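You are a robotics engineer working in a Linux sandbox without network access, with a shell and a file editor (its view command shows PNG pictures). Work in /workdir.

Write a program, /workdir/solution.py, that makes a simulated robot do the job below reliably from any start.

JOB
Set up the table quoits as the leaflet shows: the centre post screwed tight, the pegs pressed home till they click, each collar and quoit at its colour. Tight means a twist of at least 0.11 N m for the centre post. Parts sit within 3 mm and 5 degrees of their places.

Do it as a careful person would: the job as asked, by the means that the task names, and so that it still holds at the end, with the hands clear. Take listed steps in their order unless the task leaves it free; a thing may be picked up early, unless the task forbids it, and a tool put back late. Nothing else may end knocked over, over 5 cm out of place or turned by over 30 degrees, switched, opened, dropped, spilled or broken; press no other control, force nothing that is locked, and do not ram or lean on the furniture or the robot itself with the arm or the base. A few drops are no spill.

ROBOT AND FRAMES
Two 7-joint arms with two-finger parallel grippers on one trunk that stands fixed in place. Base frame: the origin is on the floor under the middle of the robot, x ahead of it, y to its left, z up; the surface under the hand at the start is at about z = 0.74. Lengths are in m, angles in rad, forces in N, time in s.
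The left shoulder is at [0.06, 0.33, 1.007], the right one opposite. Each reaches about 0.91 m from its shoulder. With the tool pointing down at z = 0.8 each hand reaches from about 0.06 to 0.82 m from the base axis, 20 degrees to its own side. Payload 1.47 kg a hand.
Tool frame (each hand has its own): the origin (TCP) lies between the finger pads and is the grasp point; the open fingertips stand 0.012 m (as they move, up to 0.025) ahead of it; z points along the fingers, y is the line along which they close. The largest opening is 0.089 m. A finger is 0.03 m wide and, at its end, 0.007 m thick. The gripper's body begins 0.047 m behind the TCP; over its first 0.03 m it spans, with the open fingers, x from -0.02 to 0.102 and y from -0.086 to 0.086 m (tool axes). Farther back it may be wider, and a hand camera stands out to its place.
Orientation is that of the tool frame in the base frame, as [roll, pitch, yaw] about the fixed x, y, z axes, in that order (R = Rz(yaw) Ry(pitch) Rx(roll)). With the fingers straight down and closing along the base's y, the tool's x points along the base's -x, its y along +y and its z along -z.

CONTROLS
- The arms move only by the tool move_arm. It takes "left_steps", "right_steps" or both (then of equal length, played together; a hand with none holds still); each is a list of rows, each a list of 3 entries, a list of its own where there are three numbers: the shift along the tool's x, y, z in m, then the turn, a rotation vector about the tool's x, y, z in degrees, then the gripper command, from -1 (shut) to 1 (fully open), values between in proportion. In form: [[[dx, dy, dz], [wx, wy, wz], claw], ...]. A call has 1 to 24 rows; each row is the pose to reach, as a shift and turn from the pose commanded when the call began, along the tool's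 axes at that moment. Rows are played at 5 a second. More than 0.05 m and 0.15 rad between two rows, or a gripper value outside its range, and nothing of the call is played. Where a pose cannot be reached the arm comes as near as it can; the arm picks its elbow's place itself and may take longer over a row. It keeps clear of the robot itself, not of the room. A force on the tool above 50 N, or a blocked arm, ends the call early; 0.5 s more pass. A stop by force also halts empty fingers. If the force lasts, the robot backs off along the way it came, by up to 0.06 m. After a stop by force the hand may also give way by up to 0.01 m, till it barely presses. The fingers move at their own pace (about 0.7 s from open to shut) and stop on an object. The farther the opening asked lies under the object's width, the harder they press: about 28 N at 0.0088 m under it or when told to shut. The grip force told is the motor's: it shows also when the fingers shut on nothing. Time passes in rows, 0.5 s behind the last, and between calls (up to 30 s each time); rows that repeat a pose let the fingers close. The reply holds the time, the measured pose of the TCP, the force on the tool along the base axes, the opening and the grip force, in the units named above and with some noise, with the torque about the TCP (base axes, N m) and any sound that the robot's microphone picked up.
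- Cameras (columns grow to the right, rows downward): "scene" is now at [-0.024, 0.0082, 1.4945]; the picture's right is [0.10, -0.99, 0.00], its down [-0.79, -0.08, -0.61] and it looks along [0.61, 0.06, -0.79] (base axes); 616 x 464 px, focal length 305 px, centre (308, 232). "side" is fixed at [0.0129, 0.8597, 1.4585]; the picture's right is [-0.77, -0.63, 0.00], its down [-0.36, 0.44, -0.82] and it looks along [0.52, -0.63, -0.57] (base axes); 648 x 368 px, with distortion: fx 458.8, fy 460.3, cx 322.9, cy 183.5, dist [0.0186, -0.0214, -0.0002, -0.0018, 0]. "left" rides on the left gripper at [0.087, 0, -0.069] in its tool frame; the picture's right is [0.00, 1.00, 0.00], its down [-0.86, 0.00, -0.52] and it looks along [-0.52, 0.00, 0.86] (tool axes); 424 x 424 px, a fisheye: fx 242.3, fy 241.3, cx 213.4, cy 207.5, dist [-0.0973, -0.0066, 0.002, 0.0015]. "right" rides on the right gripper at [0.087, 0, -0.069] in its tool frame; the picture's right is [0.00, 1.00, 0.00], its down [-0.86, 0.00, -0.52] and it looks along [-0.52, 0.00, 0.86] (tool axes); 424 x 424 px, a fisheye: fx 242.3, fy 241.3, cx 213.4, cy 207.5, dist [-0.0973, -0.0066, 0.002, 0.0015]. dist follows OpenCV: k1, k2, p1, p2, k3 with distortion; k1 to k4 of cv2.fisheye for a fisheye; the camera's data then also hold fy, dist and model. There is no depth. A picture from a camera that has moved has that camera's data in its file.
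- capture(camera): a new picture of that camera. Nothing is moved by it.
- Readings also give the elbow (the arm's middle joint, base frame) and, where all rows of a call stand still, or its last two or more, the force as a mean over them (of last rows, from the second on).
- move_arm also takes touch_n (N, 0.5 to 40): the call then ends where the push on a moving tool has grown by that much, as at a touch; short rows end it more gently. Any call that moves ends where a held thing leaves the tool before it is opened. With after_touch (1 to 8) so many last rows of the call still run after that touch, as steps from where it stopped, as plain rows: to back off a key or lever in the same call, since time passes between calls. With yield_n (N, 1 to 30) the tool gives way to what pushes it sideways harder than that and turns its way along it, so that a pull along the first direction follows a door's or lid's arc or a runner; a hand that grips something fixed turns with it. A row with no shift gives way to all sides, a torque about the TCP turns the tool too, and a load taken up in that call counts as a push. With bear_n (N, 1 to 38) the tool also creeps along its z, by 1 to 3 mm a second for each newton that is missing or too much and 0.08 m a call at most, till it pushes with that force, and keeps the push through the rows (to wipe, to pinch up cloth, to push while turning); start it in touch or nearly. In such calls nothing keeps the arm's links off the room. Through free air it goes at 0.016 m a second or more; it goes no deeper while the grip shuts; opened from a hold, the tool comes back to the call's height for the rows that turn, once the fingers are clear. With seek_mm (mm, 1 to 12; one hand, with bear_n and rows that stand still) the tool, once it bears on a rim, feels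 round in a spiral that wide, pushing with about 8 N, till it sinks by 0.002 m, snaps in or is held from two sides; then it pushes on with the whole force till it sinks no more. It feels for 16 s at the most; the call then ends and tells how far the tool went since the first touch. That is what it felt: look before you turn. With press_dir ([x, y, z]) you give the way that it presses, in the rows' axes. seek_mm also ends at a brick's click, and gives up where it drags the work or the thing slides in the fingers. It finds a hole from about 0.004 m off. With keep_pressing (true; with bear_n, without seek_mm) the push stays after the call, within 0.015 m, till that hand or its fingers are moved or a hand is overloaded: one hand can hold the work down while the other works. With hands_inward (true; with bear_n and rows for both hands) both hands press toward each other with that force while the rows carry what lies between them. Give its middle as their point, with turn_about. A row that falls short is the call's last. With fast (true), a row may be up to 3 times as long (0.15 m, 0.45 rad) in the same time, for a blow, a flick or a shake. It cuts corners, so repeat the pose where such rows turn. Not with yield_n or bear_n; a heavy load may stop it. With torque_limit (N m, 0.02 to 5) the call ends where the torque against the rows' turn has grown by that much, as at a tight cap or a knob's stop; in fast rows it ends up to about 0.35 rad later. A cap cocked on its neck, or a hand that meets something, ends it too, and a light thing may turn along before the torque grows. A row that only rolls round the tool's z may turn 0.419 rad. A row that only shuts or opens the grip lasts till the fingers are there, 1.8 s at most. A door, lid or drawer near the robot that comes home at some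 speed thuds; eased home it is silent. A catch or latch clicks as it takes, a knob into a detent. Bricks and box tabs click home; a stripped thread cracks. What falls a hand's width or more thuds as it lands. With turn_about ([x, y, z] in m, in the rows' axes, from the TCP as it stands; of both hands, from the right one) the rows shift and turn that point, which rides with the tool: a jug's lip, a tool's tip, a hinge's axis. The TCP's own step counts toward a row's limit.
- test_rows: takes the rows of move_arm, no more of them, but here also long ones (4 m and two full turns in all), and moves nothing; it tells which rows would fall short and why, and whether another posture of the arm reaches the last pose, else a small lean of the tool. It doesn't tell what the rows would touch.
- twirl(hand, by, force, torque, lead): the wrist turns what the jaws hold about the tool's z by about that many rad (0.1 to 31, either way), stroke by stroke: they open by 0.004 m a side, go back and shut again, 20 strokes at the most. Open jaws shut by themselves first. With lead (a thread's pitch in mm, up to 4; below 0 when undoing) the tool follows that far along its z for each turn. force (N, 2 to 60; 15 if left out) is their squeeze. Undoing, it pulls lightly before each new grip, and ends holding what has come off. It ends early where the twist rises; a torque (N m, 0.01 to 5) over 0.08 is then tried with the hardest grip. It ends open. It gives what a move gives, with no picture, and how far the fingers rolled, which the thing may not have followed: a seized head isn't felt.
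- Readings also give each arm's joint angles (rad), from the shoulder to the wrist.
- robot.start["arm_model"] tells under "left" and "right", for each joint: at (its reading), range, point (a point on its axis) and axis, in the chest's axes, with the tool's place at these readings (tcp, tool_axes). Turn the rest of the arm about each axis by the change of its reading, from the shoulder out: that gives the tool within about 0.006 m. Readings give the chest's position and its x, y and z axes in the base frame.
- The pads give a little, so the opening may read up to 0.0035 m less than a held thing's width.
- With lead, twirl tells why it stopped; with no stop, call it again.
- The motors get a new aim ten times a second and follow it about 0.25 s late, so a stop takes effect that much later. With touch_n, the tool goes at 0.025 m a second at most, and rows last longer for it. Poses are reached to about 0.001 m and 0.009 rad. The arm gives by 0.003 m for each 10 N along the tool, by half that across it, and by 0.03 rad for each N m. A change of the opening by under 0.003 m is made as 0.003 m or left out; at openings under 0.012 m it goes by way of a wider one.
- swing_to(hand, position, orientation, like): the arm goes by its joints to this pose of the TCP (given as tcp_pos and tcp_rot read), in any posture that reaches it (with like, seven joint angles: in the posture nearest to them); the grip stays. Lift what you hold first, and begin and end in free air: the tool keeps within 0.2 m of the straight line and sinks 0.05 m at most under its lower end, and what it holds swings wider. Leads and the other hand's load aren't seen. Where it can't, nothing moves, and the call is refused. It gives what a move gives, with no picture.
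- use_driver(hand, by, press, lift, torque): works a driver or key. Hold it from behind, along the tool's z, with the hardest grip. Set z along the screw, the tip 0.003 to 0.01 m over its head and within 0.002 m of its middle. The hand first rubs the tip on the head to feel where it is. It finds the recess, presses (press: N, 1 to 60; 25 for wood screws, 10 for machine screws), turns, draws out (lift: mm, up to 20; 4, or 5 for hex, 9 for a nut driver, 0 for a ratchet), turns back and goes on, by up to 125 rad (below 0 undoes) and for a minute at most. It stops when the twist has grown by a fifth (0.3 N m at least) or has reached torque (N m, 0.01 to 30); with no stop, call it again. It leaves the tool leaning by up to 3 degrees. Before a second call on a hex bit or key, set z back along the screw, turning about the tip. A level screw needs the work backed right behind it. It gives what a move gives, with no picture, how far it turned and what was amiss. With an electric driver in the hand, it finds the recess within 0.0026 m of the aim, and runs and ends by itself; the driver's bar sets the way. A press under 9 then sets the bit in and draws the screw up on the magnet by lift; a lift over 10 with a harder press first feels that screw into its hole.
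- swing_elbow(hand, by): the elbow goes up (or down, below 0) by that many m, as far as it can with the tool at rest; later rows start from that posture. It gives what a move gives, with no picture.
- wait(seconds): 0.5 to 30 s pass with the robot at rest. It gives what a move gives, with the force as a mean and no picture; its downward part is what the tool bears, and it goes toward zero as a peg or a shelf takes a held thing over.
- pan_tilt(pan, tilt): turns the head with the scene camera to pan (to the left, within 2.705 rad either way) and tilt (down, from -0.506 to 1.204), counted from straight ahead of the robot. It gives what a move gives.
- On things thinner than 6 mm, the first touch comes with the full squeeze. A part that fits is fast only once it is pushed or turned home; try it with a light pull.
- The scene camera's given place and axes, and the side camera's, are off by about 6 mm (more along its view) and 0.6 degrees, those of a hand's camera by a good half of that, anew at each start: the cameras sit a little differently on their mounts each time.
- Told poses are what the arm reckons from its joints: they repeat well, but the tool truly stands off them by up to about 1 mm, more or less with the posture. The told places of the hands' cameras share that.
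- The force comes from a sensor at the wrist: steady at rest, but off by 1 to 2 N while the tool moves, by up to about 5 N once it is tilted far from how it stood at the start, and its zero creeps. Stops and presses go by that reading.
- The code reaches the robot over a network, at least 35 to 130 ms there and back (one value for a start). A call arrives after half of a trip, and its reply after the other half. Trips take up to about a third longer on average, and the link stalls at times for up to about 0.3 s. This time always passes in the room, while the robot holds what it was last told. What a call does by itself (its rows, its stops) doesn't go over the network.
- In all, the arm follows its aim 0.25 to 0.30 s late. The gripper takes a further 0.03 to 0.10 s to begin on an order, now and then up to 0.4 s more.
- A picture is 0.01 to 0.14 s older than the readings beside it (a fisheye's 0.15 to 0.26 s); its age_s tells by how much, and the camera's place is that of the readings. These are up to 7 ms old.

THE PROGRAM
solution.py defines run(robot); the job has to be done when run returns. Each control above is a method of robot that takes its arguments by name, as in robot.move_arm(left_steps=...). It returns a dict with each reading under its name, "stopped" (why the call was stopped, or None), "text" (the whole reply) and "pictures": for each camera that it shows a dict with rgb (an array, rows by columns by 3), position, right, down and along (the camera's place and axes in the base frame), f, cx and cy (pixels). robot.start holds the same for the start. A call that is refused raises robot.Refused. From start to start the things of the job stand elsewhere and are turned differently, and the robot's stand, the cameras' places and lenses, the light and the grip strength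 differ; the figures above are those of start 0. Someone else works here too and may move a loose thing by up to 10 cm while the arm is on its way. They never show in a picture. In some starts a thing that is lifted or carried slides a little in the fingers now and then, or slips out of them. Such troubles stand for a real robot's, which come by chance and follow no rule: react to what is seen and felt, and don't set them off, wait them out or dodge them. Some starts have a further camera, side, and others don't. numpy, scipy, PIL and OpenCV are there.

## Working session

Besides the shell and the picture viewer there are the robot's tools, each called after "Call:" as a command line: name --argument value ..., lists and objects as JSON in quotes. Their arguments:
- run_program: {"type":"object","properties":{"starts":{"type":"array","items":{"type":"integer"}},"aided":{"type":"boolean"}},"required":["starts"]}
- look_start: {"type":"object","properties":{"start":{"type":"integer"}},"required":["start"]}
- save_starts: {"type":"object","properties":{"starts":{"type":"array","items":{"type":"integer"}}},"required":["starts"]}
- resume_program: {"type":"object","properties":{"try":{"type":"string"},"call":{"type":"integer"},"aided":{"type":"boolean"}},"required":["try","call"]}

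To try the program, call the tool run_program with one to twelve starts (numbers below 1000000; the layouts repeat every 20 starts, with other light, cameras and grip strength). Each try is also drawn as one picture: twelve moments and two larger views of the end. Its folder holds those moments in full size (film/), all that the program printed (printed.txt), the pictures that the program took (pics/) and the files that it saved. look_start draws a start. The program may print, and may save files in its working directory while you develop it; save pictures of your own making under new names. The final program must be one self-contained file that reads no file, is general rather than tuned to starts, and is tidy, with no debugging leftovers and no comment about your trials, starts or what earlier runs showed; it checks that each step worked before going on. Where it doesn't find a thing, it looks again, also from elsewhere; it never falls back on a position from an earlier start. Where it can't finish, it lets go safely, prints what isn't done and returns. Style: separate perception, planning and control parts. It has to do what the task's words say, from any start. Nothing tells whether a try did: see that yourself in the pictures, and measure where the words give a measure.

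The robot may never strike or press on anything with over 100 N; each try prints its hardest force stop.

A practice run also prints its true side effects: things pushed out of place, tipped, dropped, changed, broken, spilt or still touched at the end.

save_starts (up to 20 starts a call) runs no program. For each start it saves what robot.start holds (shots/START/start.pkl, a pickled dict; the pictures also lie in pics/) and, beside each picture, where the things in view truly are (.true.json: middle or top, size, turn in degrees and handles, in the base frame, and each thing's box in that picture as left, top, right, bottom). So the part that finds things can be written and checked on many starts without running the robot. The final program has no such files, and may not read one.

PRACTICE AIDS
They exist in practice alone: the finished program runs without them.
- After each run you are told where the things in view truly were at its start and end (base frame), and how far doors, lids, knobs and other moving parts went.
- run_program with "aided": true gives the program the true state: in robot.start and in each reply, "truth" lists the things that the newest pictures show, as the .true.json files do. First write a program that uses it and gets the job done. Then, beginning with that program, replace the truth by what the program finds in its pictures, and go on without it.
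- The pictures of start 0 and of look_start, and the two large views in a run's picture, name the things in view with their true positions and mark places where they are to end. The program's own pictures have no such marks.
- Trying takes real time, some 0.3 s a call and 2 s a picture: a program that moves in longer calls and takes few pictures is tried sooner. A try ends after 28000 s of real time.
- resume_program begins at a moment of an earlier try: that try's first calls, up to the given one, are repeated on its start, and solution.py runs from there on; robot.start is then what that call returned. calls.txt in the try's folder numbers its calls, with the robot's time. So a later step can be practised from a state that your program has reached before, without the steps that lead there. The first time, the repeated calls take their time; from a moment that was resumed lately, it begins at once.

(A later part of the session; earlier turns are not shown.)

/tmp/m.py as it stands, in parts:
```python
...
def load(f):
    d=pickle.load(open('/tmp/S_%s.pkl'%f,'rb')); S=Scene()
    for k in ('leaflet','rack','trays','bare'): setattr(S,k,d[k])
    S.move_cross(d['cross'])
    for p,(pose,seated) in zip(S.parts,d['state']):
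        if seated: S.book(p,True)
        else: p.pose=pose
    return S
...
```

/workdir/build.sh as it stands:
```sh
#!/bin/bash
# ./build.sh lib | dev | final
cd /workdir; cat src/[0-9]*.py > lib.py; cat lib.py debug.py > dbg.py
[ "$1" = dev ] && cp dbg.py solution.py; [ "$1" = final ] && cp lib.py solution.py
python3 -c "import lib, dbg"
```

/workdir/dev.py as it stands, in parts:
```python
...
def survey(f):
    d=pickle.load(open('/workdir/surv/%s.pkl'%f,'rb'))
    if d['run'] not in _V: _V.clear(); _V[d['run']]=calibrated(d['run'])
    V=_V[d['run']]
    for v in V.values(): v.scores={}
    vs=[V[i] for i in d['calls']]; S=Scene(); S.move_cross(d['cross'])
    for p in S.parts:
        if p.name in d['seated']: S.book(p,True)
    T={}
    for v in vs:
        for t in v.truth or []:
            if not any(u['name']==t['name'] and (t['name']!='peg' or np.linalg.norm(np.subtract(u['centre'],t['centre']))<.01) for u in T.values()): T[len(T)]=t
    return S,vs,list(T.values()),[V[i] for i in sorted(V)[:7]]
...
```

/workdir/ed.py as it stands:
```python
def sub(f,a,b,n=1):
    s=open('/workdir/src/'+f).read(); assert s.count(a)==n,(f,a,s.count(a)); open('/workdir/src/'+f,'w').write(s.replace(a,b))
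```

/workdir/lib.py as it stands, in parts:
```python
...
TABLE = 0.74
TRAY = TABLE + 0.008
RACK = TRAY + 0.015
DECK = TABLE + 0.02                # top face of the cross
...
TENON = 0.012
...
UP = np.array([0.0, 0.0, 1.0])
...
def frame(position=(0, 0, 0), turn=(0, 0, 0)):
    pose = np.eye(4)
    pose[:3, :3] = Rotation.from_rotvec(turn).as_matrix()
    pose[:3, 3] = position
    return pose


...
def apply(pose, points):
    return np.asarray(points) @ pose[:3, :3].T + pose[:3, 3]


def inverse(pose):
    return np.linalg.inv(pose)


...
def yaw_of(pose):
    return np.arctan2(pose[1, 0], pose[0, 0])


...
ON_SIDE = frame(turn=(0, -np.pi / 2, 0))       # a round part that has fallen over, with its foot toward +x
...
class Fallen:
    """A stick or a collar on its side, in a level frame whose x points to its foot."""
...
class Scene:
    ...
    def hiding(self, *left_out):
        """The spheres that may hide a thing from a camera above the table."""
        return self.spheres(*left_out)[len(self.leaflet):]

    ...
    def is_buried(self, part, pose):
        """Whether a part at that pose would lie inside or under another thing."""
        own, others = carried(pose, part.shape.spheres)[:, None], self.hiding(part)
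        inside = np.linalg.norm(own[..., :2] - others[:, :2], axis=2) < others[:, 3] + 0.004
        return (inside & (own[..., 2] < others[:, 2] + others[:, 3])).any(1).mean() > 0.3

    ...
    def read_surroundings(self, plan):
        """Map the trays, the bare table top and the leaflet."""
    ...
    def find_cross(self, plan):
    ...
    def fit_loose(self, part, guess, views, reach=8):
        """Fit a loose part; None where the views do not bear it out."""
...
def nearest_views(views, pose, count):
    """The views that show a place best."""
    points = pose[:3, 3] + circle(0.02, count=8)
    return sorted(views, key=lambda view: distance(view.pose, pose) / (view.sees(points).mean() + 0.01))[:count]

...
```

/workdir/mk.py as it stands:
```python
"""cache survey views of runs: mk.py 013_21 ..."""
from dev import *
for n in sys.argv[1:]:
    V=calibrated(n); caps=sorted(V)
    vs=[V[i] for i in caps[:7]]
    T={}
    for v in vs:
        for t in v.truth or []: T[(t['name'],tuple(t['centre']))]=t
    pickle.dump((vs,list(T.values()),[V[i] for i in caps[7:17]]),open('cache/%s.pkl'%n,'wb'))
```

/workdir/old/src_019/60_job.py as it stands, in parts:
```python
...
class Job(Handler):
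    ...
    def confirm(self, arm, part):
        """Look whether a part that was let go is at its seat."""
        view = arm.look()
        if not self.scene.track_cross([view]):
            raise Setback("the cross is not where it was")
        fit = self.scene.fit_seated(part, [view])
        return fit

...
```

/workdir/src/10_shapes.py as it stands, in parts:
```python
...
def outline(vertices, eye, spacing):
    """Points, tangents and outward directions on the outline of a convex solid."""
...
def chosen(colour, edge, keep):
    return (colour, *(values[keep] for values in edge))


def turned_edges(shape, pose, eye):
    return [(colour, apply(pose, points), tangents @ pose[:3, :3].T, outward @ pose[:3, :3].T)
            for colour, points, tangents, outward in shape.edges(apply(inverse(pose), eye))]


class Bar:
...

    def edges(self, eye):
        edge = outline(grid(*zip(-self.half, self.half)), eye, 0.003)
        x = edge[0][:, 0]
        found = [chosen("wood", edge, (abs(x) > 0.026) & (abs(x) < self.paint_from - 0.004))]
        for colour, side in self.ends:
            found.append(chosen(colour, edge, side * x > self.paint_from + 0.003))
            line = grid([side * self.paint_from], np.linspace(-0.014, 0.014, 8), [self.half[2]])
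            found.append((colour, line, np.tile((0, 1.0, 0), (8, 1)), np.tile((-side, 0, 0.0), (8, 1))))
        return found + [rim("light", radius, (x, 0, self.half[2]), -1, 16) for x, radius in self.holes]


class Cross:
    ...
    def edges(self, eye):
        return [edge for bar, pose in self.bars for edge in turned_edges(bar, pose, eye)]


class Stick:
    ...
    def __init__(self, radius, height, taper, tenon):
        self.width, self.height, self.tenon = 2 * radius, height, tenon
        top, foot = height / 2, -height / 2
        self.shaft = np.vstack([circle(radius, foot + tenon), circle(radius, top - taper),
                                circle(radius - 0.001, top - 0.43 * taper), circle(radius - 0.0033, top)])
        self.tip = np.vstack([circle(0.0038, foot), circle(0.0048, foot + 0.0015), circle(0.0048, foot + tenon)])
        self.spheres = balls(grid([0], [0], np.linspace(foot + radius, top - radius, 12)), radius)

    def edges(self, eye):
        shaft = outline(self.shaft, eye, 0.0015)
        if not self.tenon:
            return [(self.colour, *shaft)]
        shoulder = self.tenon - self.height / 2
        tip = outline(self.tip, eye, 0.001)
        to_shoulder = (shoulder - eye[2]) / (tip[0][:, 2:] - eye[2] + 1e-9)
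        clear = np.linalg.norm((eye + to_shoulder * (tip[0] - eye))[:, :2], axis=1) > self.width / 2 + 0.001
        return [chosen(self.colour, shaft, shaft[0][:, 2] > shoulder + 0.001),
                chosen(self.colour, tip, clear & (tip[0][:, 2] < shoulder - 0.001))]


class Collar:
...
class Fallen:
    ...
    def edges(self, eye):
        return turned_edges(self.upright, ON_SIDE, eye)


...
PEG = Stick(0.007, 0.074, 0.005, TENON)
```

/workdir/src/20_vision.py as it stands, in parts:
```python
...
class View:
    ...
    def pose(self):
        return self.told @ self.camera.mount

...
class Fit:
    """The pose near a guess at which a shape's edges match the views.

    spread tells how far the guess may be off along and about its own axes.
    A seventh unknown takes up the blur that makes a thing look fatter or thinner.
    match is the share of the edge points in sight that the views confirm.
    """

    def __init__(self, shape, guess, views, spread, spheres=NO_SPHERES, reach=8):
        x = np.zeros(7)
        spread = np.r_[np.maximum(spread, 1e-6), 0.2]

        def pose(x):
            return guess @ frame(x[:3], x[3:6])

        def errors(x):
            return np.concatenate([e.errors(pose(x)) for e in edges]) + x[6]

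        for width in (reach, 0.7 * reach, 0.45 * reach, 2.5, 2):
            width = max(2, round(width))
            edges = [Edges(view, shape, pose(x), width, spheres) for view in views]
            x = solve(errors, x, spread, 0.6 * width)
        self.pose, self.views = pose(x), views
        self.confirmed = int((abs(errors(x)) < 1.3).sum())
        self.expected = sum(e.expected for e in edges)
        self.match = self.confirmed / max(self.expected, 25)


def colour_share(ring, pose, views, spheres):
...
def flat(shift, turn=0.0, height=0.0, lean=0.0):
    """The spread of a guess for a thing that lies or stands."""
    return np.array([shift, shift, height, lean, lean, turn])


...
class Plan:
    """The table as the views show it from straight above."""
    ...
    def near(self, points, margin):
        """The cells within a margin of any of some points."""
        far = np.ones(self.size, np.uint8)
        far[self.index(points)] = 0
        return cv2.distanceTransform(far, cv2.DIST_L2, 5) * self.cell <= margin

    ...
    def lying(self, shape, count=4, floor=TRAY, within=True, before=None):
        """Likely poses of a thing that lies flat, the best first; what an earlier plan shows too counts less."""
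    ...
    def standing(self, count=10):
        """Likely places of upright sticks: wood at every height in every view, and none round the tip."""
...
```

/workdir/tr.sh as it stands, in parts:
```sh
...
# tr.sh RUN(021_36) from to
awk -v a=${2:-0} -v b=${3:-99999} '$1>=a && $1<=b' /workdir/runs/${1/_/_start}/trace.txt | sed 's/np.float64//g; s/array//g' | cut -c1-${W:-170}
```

```bash
cd /workdir; cat > /tmp/e2.py <<'EOF'
import sys; sys.path.insert(0,'/workdir')
from ed import sub
sub('10_shapes.py','''        shaft = outline(self.shaft, eye, 0.0015)
        if not self.tenon:
            return [(self.colour, *shaft)]
        shoulder = self.tenon - self.height / 2
        tip = outline(self.tip, eye, 0.001)
        to_shoulder = (shoulder - eye[2]) / (tip[0][:, 2:] - eye[2] + 1e-9)
        clear = np.linalg.norm((eye + to_shoulder * (tip[0] - eye))[:, :2], axis=1) > self.width / 2 + 0.001
        return [chosen(self.colour, shaft, shaft[0][:, 2] > shoulder + 0.001),
                chosen(self.colour, tip, clear & (tip[0][:, 2] < shoulder - 0.001))]
''','''        shaft = outline(self.shaft, eye, 0.0015)
        if not self.tenon:
            return [(self.colour, *shaft)]
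        shoulder = self.tenon - self.height / 2
        tip = outline(self.tip, eye, 0.001)
        to_shoulder = (shoulder - eye[2]) / (tip[0][:, 2:] - eye[2] + 1e-9)
        clear = np.linalg.norm((eye + to_shoulder * (tip[0] - eye))[:, :2], axis=1) > self.width / 2 + 0.001
        # From above its top, a peg is taken to stand in a hole that hides the tenon.
        return [chosen(self.colour, shaft, shaft[0][:, 2] > shoulder + 0.001),
                chosen(self.colour, tip, clear & (tip[0][:, 2] < shoulder - 0.001) & lying)]
''')
EOF
cat > /tmp/e2.py <<'EOF'
import sys; sys.path.insert(0,'/workdir')
from ed import sub
sub('10_shapes.py','''    def edges(self, eye):
        shaft = outline(self.shaft, eye, 0.0015)
        if not self.tenon:
            return [(self.colour, *shaft)]
        shoulder = self.tenon - self.height / 2
        tip = outline(self.tip, eye, 0.001)
        to_shoulder = (shoulder - eye[2]) / (tip[0][:, 2:] - eye[2] + 1e-9)
        clear = np.linalg.norm((eye + to_shoulder * (tip[0] - eye))[:, :2], axis=1) > self.width / 2 + 0.001
        return [chosen(self.colour, shaft, shaft[0][:, 2] > shoulder + 0.001),
                chosen(self.colour, tip, clear & (tip[0][:, 2] < shoulder - 0.001))]
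''','''    def edges(self, eye):
        """Those of the shaft; the tenon of an upright peg is mostly in a hole."""
        shaft = outline(self.shaft, eye, 0.0015)
        return [chosen(self.colour, shaft, (shaft[0][:, 2] > self.shoulder + 0.001) | (not self.tenon))]

    def tenon_edges(self, eye):
        tip = outline(self.tip, eye, 0.001)
        to_shoulder = (self.shoulder - eye[2]) / (tip[0][:, 2:] - eye[2] + 1e-9)
        clear = np.linalg.norm((eye + to_shoulder * (tip[0] - eye))[:, :2], axis=1) > self.width / 2 + 0.001
        return [chosen(self.colour, tip, clear & (tip[0][:, 2] < self.shoulder - 0.001))]
''')
sub('10_shapes.py','''        top, foot = height / 2, -height / 2
''','''        top, foot = height / 2, -height / 2
        self.shoulder = foot + tenon
''')
sub('10_shapes.py','''def turned_edges(shape, pose, eye):''','''def turned_edges(edges, pose, eye):''')
sub('10_shapes.py','''in shape.edges(apply(inverse(pose), eye))]''','''in edges(apply(inverse(pose), eye))]''')
sub('10_shapes.py','''turned_edges(bar, pose, eye)''','''turned_edges(bar.edges, pose, eye)''')
sub('10_shapes.py','''        return turned_edges(self.upright, ON_SIDE, eye)
''','''        tenon = turned_edges(self.upright.tenon_edges, ON_SIDE, eye) if self.upright is PEG else []
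        return turned_edges(self.upright.edges, ON_SIDE, eye) + tenon
''')
EOF
python3 /tmp/e2.py; ./build.sh lib; python3 mk.py 021_36 021_37 021_38 021_39 021_42 021_43 022_44 022_45 022_46 022_47 023_48 023_49 023_50 023_51 023_52 2>&1 | tail -3
cat > /tmp/g.py <<'EOF'
import sys; sys.path.insert(0,'/workdir')
from dev import *
for f in sorted(glob.glob('cache/*'))[int(sys.argv[1])::2]:
    vs,T,_=pickle.load(open(f,'rb'))
    for v in vs: v.scores={}
    P=Plan(vs); S=Scene(); S.read_surroundings(P); ok=S.find_cross(P)
    pegs=np.array([t['centre'] for t in T if t['name']=='peg']); pegs=pegs[np.argsort(pegs[:,1])]; pegs=np.vstack([pegs,2*pegs[0]-pegs[1]])
    post=np.array([t['centre'] for t in T if 'post' in t['name']])
    res={k:[] for k in ('peg','post','pegF','postF','pegOnPost','postOnPeg')}
    for place in P.standing():
        for part,tr_,oth,z in ((S.pegs[0],pegs,post,RACK-TENON),(S.post,post,pegs,TRAY)):
            g=frame((*place,z+part.shape.height/2))
            fit=Fit(part.shape,g,nearest_views(vs,g,4),flat(.008,0,.0005,.004),S.hiding(),9)
            d=np.linalg.norm(tr_[:,:2]-fit.pose[:2,3],axis=1).min(); d2=np.linalg.norm(oth[:,:2]-fit.pose[:2,3],axis=1).min()
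            k='peg' if part.shape is PEG else 'post'
            res[k if d<.004 else ('pegOnPost' if k=='peg' else 'postOnPeg') if d2<.02 else k+'F' if d>.02 else 'dup'].append(round(fit.match,2)) if not(.004<=d<=.02 and d2>=.02) else None
    print(f[6:-4],'peg',sorted(res['peg']),'post',res['post'],'|',{k:max(v,default=0) for k,v in res.items() if k not in('peg','post')},flush=True)
EOF
(python3 /tmp/g.py 0 > /tmp/o1.txt 2>&1 &  python3 /tmp/g.py 1 > /tmp/o2.txt 2>&1; wait); cat /tmp/o1.txt /tmp/o2.txt | sed 's/np.float64//g; s/[()]//g' | sort
```

```text
013_21 peg [0.83, 0.86, 0.9, 0.93] post [0.86] | {'pegF': 0.38, 'postF': 0.35, 'pegOnPost': 0.76, 'postOnPeg': 0.65}
013_22 peg [0.92, 0.92, 0.92, 0.96] post [0.93] | {'pegF': 0.6, 'postF': 0.48, 'pegOnPost': 0.79, 'postOnPeg': 0.71}
013_23 peg [0.91, 0.92, 0.93, 0.95] post [0.98] | {'pegF': 0.52, 'postF': 0.37, 'pegOnPost': 0.9, 'postOnPeg': 0.71}
013_24 peg [0.86, 0.88, 0.91, 0.91] post [0.97] | {'pegF': 0.56, 'postF': 0.36, 'pegOnPost': 0.86, 'postOnPeg': 0.7}
013_25 peg [0.88, 0.95, 0.95, 0.97] post [0.96] | {'pegF': 0.44, 'postF': 0.45, 'pegOnPost': 0.89, 'postOnPeg': 0.73}
013_26 peg [0.89, 0.91, 0.92, 0.98] post [0.95] | {'pegF': 0.2, 'postF': 0.23, 'pegOnPost': 0.83, 'postOnPeg': 0.74}
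013_27 peg [0.81, 0.84, 0.87, 0.94] post [0.99] | {'pegF': 0.26, 'postF': 0.36, 'pegOnPost': 0.89, 'postOnPeg': 0.77}
013_28 peg [0.82, 0.85, 0.88, 0.88] post [0.98] | {'pegF': 0.4, 'postF': 0.39, 'pegOnPost': 0.91, 'postOnPeg': 0.67}
013_29 peg [0.89, 0.93, 0.95] post [0.98] | {'pegF': 0.42, 'postF': 0.28, 'pegOnPost': 0.89, 'postOnPeg': 0.73}
013_30 peg [0.88, 0.92, 0.92, 0.94] post [0.97] | {'pegF': 0.43, 'postF': 0.36, 'pegOnPost': 0.87, 'postOnPeg': 0.74}
019_0 peg [0.75, 0.77, 0.78, 0.85] post [0.96] | {'pegF': 0.38, 'postF': 0.42, 'pegOnPost': 0.83, 'postOnPeg': 0.58}
019_31 peg [0.93, 0.97, 0.97, 0.97] post [0.98] | {'pegF': 0.34, 'postF': 0.35, 'pegOnPost': 0.91, 'postOnPeg': 0.76}
020_32 peg [0.93, 0.95, 0.96, 0.97] post [0.99] | {'pegF': 0.35, 'postF': 0.36, 'pegOnPost': 0.92, 'postOnPeg': 0.71}
020_33 peg [0.8, 0.83, 0.85, 0.94] post [0.9] | {'pegF': 0.32, 'postF': 0.41, 'pegOnPost': 0.74, 'postOnPeg': 0.7}
020_34 peg [0.8, 0.86, 0.88, 0.93] post [0.96] | {'pegF': 0.34, 'postF': 0.4, 'pegOnPost': 0.82, 'postOnPeg': 0.72}
020_35 peg [0.81, 0.89, 0.92, 0.92] post [0.82] | {'pegF': 0.38, 'postF': 0.41, 'pegOnPost': 0.7, 'postOnPeg': 0.71}
021_36 peg [0.91, 0.97, 0.97, 0.99] post [0.95] | {'pegF': 0.27, 'postF': 0.31, 'pegOnPost': 0.88, 'postOnPeg': 0.78}
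021_37 peg [0.87, 0.94, 0.95, 0.95] post [0.97] | {'pegF': 0.36, 'postF': 0.29, 'pegOnPost': 0.88, 'postOnPeg': 0.73}
021_38 peg [0.81, 0.9, 0.9, 0.94] post [0.91] | {'pegF': 0.35, 'postF': 0.42, 'pegOnPost': 0.85, 'postOnPeg': 0.7}
021_39 peg [0.77, 0.86, 0.95, 0.96] post [0.95] | {'pegF': 0.32, 'postF': 0.33, 'pegOnPost': 0.91, 'postOnPeg': 0.72}
021_42 peg [0.88, 0.9, 0.93, 0.95] post [0.88] | {'pegF': 0.38, 'postF': 0.33, 'pegOnPost': 0.8, 'postOnPeg': 0.72}
021_43 peg [0.89, 0.94, 0.94, 0.95] post [0.98] | {'pegF': 0.4, 'postF': 0.35, 'pegOnPost': 0.89, 'postOnPeg': 0.74}
022_44 peg [0.87, 0.91, 0.92, 0.95] post [0.98] | {'pegF': 0.54, 'postF': 0.38, 'pegOnPost': 0.86, 'postOnPeg': 0.68}
022_45 peg [0.89, 0.92, 0.93, 0.95] post [0.98] | {'pegF': 0.34, 'postF': 0.29, 'pegOnPost': 0.9, 'postOnPeg': 0.72}
022_46 peg [0.83, 0.92, 0.93, 0.94] post [0.9] | {'pegF': 0.41, 'postF': 0.31, 'pegOnPost': 0.85, 'postOnPeg': 0.73}
022_47 peg [0.65, 0.66, 0.69, 0.8] post [0.82] | {'pegF': 0.36, 'postF': 0.43, 'pegOnPost': 0.8, 'postOnPeg': 0.6}
023_48 peg [0.81, 0.87, 0.9, 0.91] post [0.99] | {'pegF': 0.41, 'postF': 0.35, 'pegOnPost': 0.9, 'postOnPeg': 0.69}
023_49 peg [0.82, 0.82, 0.86, 0.93] post [0.98] | {'pegF': 0.35, 'postF': 0.34, 'pegOnPost': 0.92, 'postOnPeg': 0.71}
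023_50 peg [0.9, 0.92, 0.93, 0.94] post [0.96] | {'pegF': 0.41, 'postF': 0.34, 'pegOnPost': 0.89, 'postOnPeg': 0.73}
023_51 peg [0.93, 0.96, 0.97, 0.98] post [1.0] | {'pegF': 0.45, 'postF': 0.42, 'pegOnPost': 0.93, 'postOnPeg': 0.76}
023_52 peg [0.92, 0.92, 0.96, 0.97] post [0.99] | {'pegF': 0.37, 'postF': 0.38, 'pegOnPost': 0.94, 'postOnPeg': 0.72}
```

```bash
cd /workdir; python3 - <<'EOF'
import sys; sys.path.insert(0,'/workdir')
from ed import sub
sub('20_vision.py','''        self.pose, self.views = pose(x), views
''','''        self.pose, self.views, self.blur = pose(x), views, x[6]
''')
EOF
./build.sh lib; sed -i "s/append(round(fit.match,2))/append((round(float(fit.match),2),round(float(fit.blur),1)))/" /tmp/g.py; sed -i "s/{k:max(v,default=0) for k,v in res.items() if k not in('peg','post')}/[sorted(v)[-1:] for k,v in res.items() if k not in('peg','post')]/" /tmp/g.py
(python3 /tmp/g.py 0 > /tmp/o1.txt 2>&1 &  python3 /tmp/g.py 1 > /tmp/o2.txt 2>&1; wait); cat /tmp/o1.txt /tmp/o2.txt | sed 's/np.float64//g; s/0\././g; s/, / /g; s/[][]//g' | sort | awk 'NR%2==0 || /_47|_35|_29/'
```

```text
013_22 peg (.92 -.2) (.92 -.2) (.92 -.1) (.96 -.4) post (.93 -.1) | (.6 -.2) (.48 -.5) (.79 1.0) (.71 -1.7)
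013_24 peg (.86 -.2) (.88 -.3) (.91 -.2) (.91 -.2) post (.97 -.2) | (.56 -.3) (.36 -.4) (.86 1.1) (.7 -1.7)
013_26 peg (.89 -.3) (.91 -.2) (.92 -.1) (.98 -.2) post (.95 -.1) | (.2 .0) (.23 -.1) (.83 1.2) (.74 -1.7)
013_28 peg (.82 -.2) (.85 -.2) (.88 -.2) (.88 -.2) post (.98 -.1) | (.4 -.0) (.39 .8) (.91 1.4) (.67 -1.8)
013_29 peg (.89 -.1) (.93 -.1) (.95 -.2) post (.98 -.2) | (.42 -.1) (.28 -.9) (.89 1.2) (.73 -1.7)
013_30 peg (.88 -.1) (.92 -.3) (.92 -.1) (.94 -.1) post (.97 -.2) | (.43 .0) (.36 -.2) (.87 1.0) (.74 -1.6)
019_31 peg (.93 -.3) (.97 -.2) (.97 -.2) (.97 -.2) post (.98 -.3) | (.34 .2) (.35 -.6) (.91 1.1) (.76 -1.6)
020_33 peg (.8 -.2) (.83 -.2) (.85 -.2) (.94 -.2) post (.9 -.3) | (.32 -.0) (.41 .3) (.74 .9) (.7 -1.6)
020_35 peg (.81 -.2) (.89 -.2) (.92 -.3) (.92 -.2) post (.82 -.3) | (.38 .2) (.41 -.4) (.7 1.0) (.71 -1.6)
021_37 peg (.87 -.3) (.94 -.2) (.95 -.2) (.95 -.2) post (.97 -.3) | (.36 -.2) (.29 -.6) (.88 1.0) (.73 -1.7)
021_39 peg (.77 -.2) (.86 -.3) (.95 -.2) (.96 -.2) post (.95 -.4) | (.32 -.3) (.33 -.3) (.91 1.0) (.72 -1.6)
021_43 peg (.89 -.3) (.94 -.2) (.94 -.1) (.95 -.1) post (.98 -.2) | (.4 -.3) (.35 -.7) (.89 1.1) (.74 -1.6)
022_45 peg (.89 -.3) (.92 -.2) (.93 -.2) (.95 -.2) post (.98 -.3) | (.34 .0) (.29 -.0) (.9 1.1) (.72 -1.6)
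022_47 peg (.65 -.1) (.66 -.2) (.69 -.0) (.8 -.2) post (.82 -.3) | (.36 -.1) (.43 .5) (.8 1.1) (.6 -1.5)
023_49 peg (.82 -.3) (.82 -.2) (.86 -.2) (.93 -.1) post (.98 -.2) | (.35 .1) (.34 -.2) (.92 1.2) (.71 -1.6)
023_51 peg (.93 -.2) (.96 -.2) (.97 -.2) (.98 -.1) post (1.0 -.2) | (.45 -.2) (.42 -.2) (.93 1.1) (.76 -1.6)
```

```bash
cd /workdir; python3 - <<'EOF'
import sys; sys.path.insert(0,'/workdir')
from ed import sub
sub('20_vision.py','''        self.pose, self.views, self.blur = pose(x), views, x[6]
''','''        self.pose, self.views = pose(x), views
''')
sub('20_vision.py','''        self.match = self.confirmed / max(self.expected, 25)
''','''        self.match = self.confirmed / max(self.expected, 25)
        self.merit = self.match - 0.25 * abs(x[6])
''')
sub('20_vision.py','''    match is the share of the edge points in sight that the views confirm.
''','''    match is the share of the edge points in sight that the views confirm;
    merit is less where it took much blur, as with a thing of another thickness.
''')
EOF
./build.sh lib; cat > /tmp/h.py <<'EOF'
import sys; sys.path.insert(0,'/workdir')
from dev import *
for f in sys.argv[1:]:
    S,vs,T,first=survey(f); P=Plan(vs); B=Plan(first); S.read_surroundings(P); part=S.pegs[3]; shape=Fallen(PEG)
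    print(f,[(np.round(t['centre'],3).tolist(),t['tilt'],t['yaw']) for t in T if t['name']=='peg' and t['tilt']>20])
    for floor,gs in (('T',P.lying(shape,8,TABLE+.002,~P.near(S.cross.spheres,.008),B)),('D',P.lying(shape,10,DECK,P.near(S.cross.spheres,.004),B))):
        for g in gs:
            o=[]
            for yaw in (0,np.pi):
                fit=S.fit_loose(part,g@frame(turn=yaw*UP)@ON_SIDE,nearest_views(vs,g,3),9)
                if fit: o.append('%s m%.2f/%.2f b%d'%(np.round(fit.pose[:3,3]*1e3),fit.match,fit.merit,S.is_buried(part,fit.pose)))
            print('  ',floor,np.round(g[:2,3]*1e3),round(np.degrees(yaw_of(g))),o)
EOF
python3 /tmp/h.py 022_46_0280 022_46_0445 023_49_0260
```

```text
022_46_0280 []
   T [468. 285.] 0 ['[462. 284. 748.] m0.69/0.35 b0', '[462. 283. 748.] m0.76/0.40 b0']
   T [468. 545.] 0 ['[462. 543. 749.] m0.60/0.38 b0', '[461. 546. 747.] m0.65/0.36 b0']
   T [492. 282.] 174 ['[487. 284. 748.] m0.70/0.37 b0', '[498. 284. 748.] m0.67/0.33 b0']
   T [495. 545.] 0 ['[507. 545. 750.] m0.82/0.41 b0', '[495. 544. 750.] m0.87/0.43 b0']
   T [450. 518.] 90 ['[430. 512. 755.] m0.80/0.42 b0', '[431. 501. 755.] m0.77/0.46 b0']
   T [500. 393.] 96 []
   T [450. 492.] 90 ['[430. 507. 755.] m0.85/0.47 b0', '[431. 492. 755.] m0.79/0.48 b0']
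   T [500. 365.] 90 []
   D [588.  22.] 90 ['[592.  28. 747.] m1.00/0.98 b1', '[592.  27. 747.] m1.00/0.98 b1']
   D [540.  88.] 0 ['[535.  87. 760.] m0.64/0.59 b1', '[535.  87. 761.] m0.64/0.64 b0']
   D [588.  47.] 90 ['[592.  43. 747.] m1.00/0.97 b1', '[592.  40. 747.] m1.00/0.97 b1']
   D [542. 112.] 0 ['[537. 111. 767.] m0.60/0.55 b0', '[538. 109. 768.] m0.63/0.40 b0']
   D [515.  88.] 0 ['[513.  87. 761.] m0.63/0.61 b0', '[513.  87. 762.] m0.55/0.48 b0']
   D [582.  88.] 102 ['[593.  82. 747.] m0.86/0.85 b1']
   D [662.  88.] 0 ['[673.  85. 747.] m0.85/0.81 b1', '[662.  85. 747.] m0.82/0.77 b1']
   D [588.  -3.] 90 ['[589.  -4. 777.] m0.54/0.50 b0']
   D [698. 105.] 90 []
   D [625. 105.] 96 ['[617. 136. 770.] m0.62/0.48 b0', '[618. 133. 770.] m0.70/0.50 b0']
022_46_0445 []
   T [465. 285.] 0 ['[462. 283. 748.] m0.73/0.38 b0', '[461. 283. 748.] m0.77/0.40 b0']
   T [490. 282.] 174 ['[484. 283. 747.] m0.65/0.33 b0', '[496. 283. 747.] m0.62/0.29 b0']
   T [468. 545.] 0 ['[462. 543. 749.] m0.63/0.42 b0', '[461. 546. 747.] m0.68/0.41 b0']
   T [498. 545.] 0 ['[509. 545. 749.] m0.82/0.42 b0', '[500. 544. 749.] m0.84/0.40 b0']
   T [450. 518.] 90 ['[431. 512. 755.] m0.73/0.37 b0', '[431. 501. 755.] m0.67/0.39 b0']
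   T [580.  75.] 108 ['[584.  68. 747.] m0.78/0.76 b1', '[584.  72. 747.] m0.64/0.64 b1']
   T [450. 490.] 84 ['[431. 505. 755.] m0.74/0.41 b0', '[431. 485. 755.] m0.70/0.40 b0']
   T [500. 395.] 96 []
   D [585.  32.] 90 ['[591.  44. 747.] m1.00/0.97 b1', '[591.  40. 747.] m1.00/0.97 b1']
   D [585.   7.] 90 ['[591.   6. 747.] m0.92/0.88 b1', '[591.   6. 747.] m0.89/0.86 b1']
   D [588.  57.] 90 ['[591.  59. 747.] m0.86/0.85 b1', '[591.  56. 747.] m0.91/0.91 b1']
   D [542. 112.] 0 ['[538. 110. 768.] m0.60/0.32 b0', '[538. 110. 768.] m0.66/0.37 b0']
   D [540.  88.] 0 ['[546.  88. 760.] m0.62/0.58 b1', '[547.  88. 760.] m0.63/0.62 b1']
   D [582.  88.] 102 ['[592.  83. 747.] m0.85/0.84 b1', '[579.  82. 763.] m0.54/0.38 b0']
   D [515.  88.] 0 ['[513.  88. 763.] m0.64/0.49 b0', '[513.  88. 764.] m0.73/0.45 b0']
   D [662.  88.] 0 ['[673.  84. 747.] m0.89/0.83 b1', '[672.  84. 747.] m0.88/0.85 b1']
   D [622. 115.] 90 ['[618. 138. 770.] m0.59/0.51 b0', '[617. 134. 770.] m0.74/0.52 b0']
   D [568. 112.] 0 ['[558. 110. 770.] m0.65/0.38 b0', '[559. 111. 770.] m0.60/0.32 b0']
023_49_0260 [([0.545, 0.396, 0.755], 90, 27.0), ([0.596, 0.36, 0.762], 103, -77.0)]
   T [542. 397.] 114 ['[544. 395. 755.] m0.84/0.71 b0', '[544. 395. 755.] m0.96/0.83 b0']
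   T [640. 140.] 102 ['[641. 138. 747.] m0.95/0.85 b0', '[641. 138. 747.] m0.87/0.77 b0']
   T [555. 375.] 120 ['[552. 380. 755.] m0.61/0.53 b0', '[551. 381. 755.] m0.72/0.60 b0']
   T [668. 180.] 144 ['[674. 177. 747.] m0.68/0.47 b0', '[673. 177. 751.] m0.85/0.64 b0']
   T [688. 165.] 144 ['[674. 177. 747.] m0.68/0.46 b0', '[677. 173. 751.] m0.92/0.71 b0']
   T [645. 115.] 102 ['[642. 138. 747.] m0.93/0.84 b0', '[641. 138. 747.] m0.89/0.85 b0']
   T [592. 357.] 12 ['[596. 359. 762.] m0.85/0.76 b0', '[596. 359. 762.] m0.81/0.73 b0']
   T [530. 420.] 120 ['[540. 401. 755.] m0.76/0.65 b0', '[540. 401. 755.] m0.75/0.66 b0']
   D [615. 125.] 90 ['[616. 118. 761.] m0.59/0.56 b0', '[616. 118. 761.] m0.53/0.50 b1']
   D [615. 150.] 84 ['[614. 140. 747.] m0.67/0.65 b1', '[616. 141. 747.] m0.88/0.87 b1']
```

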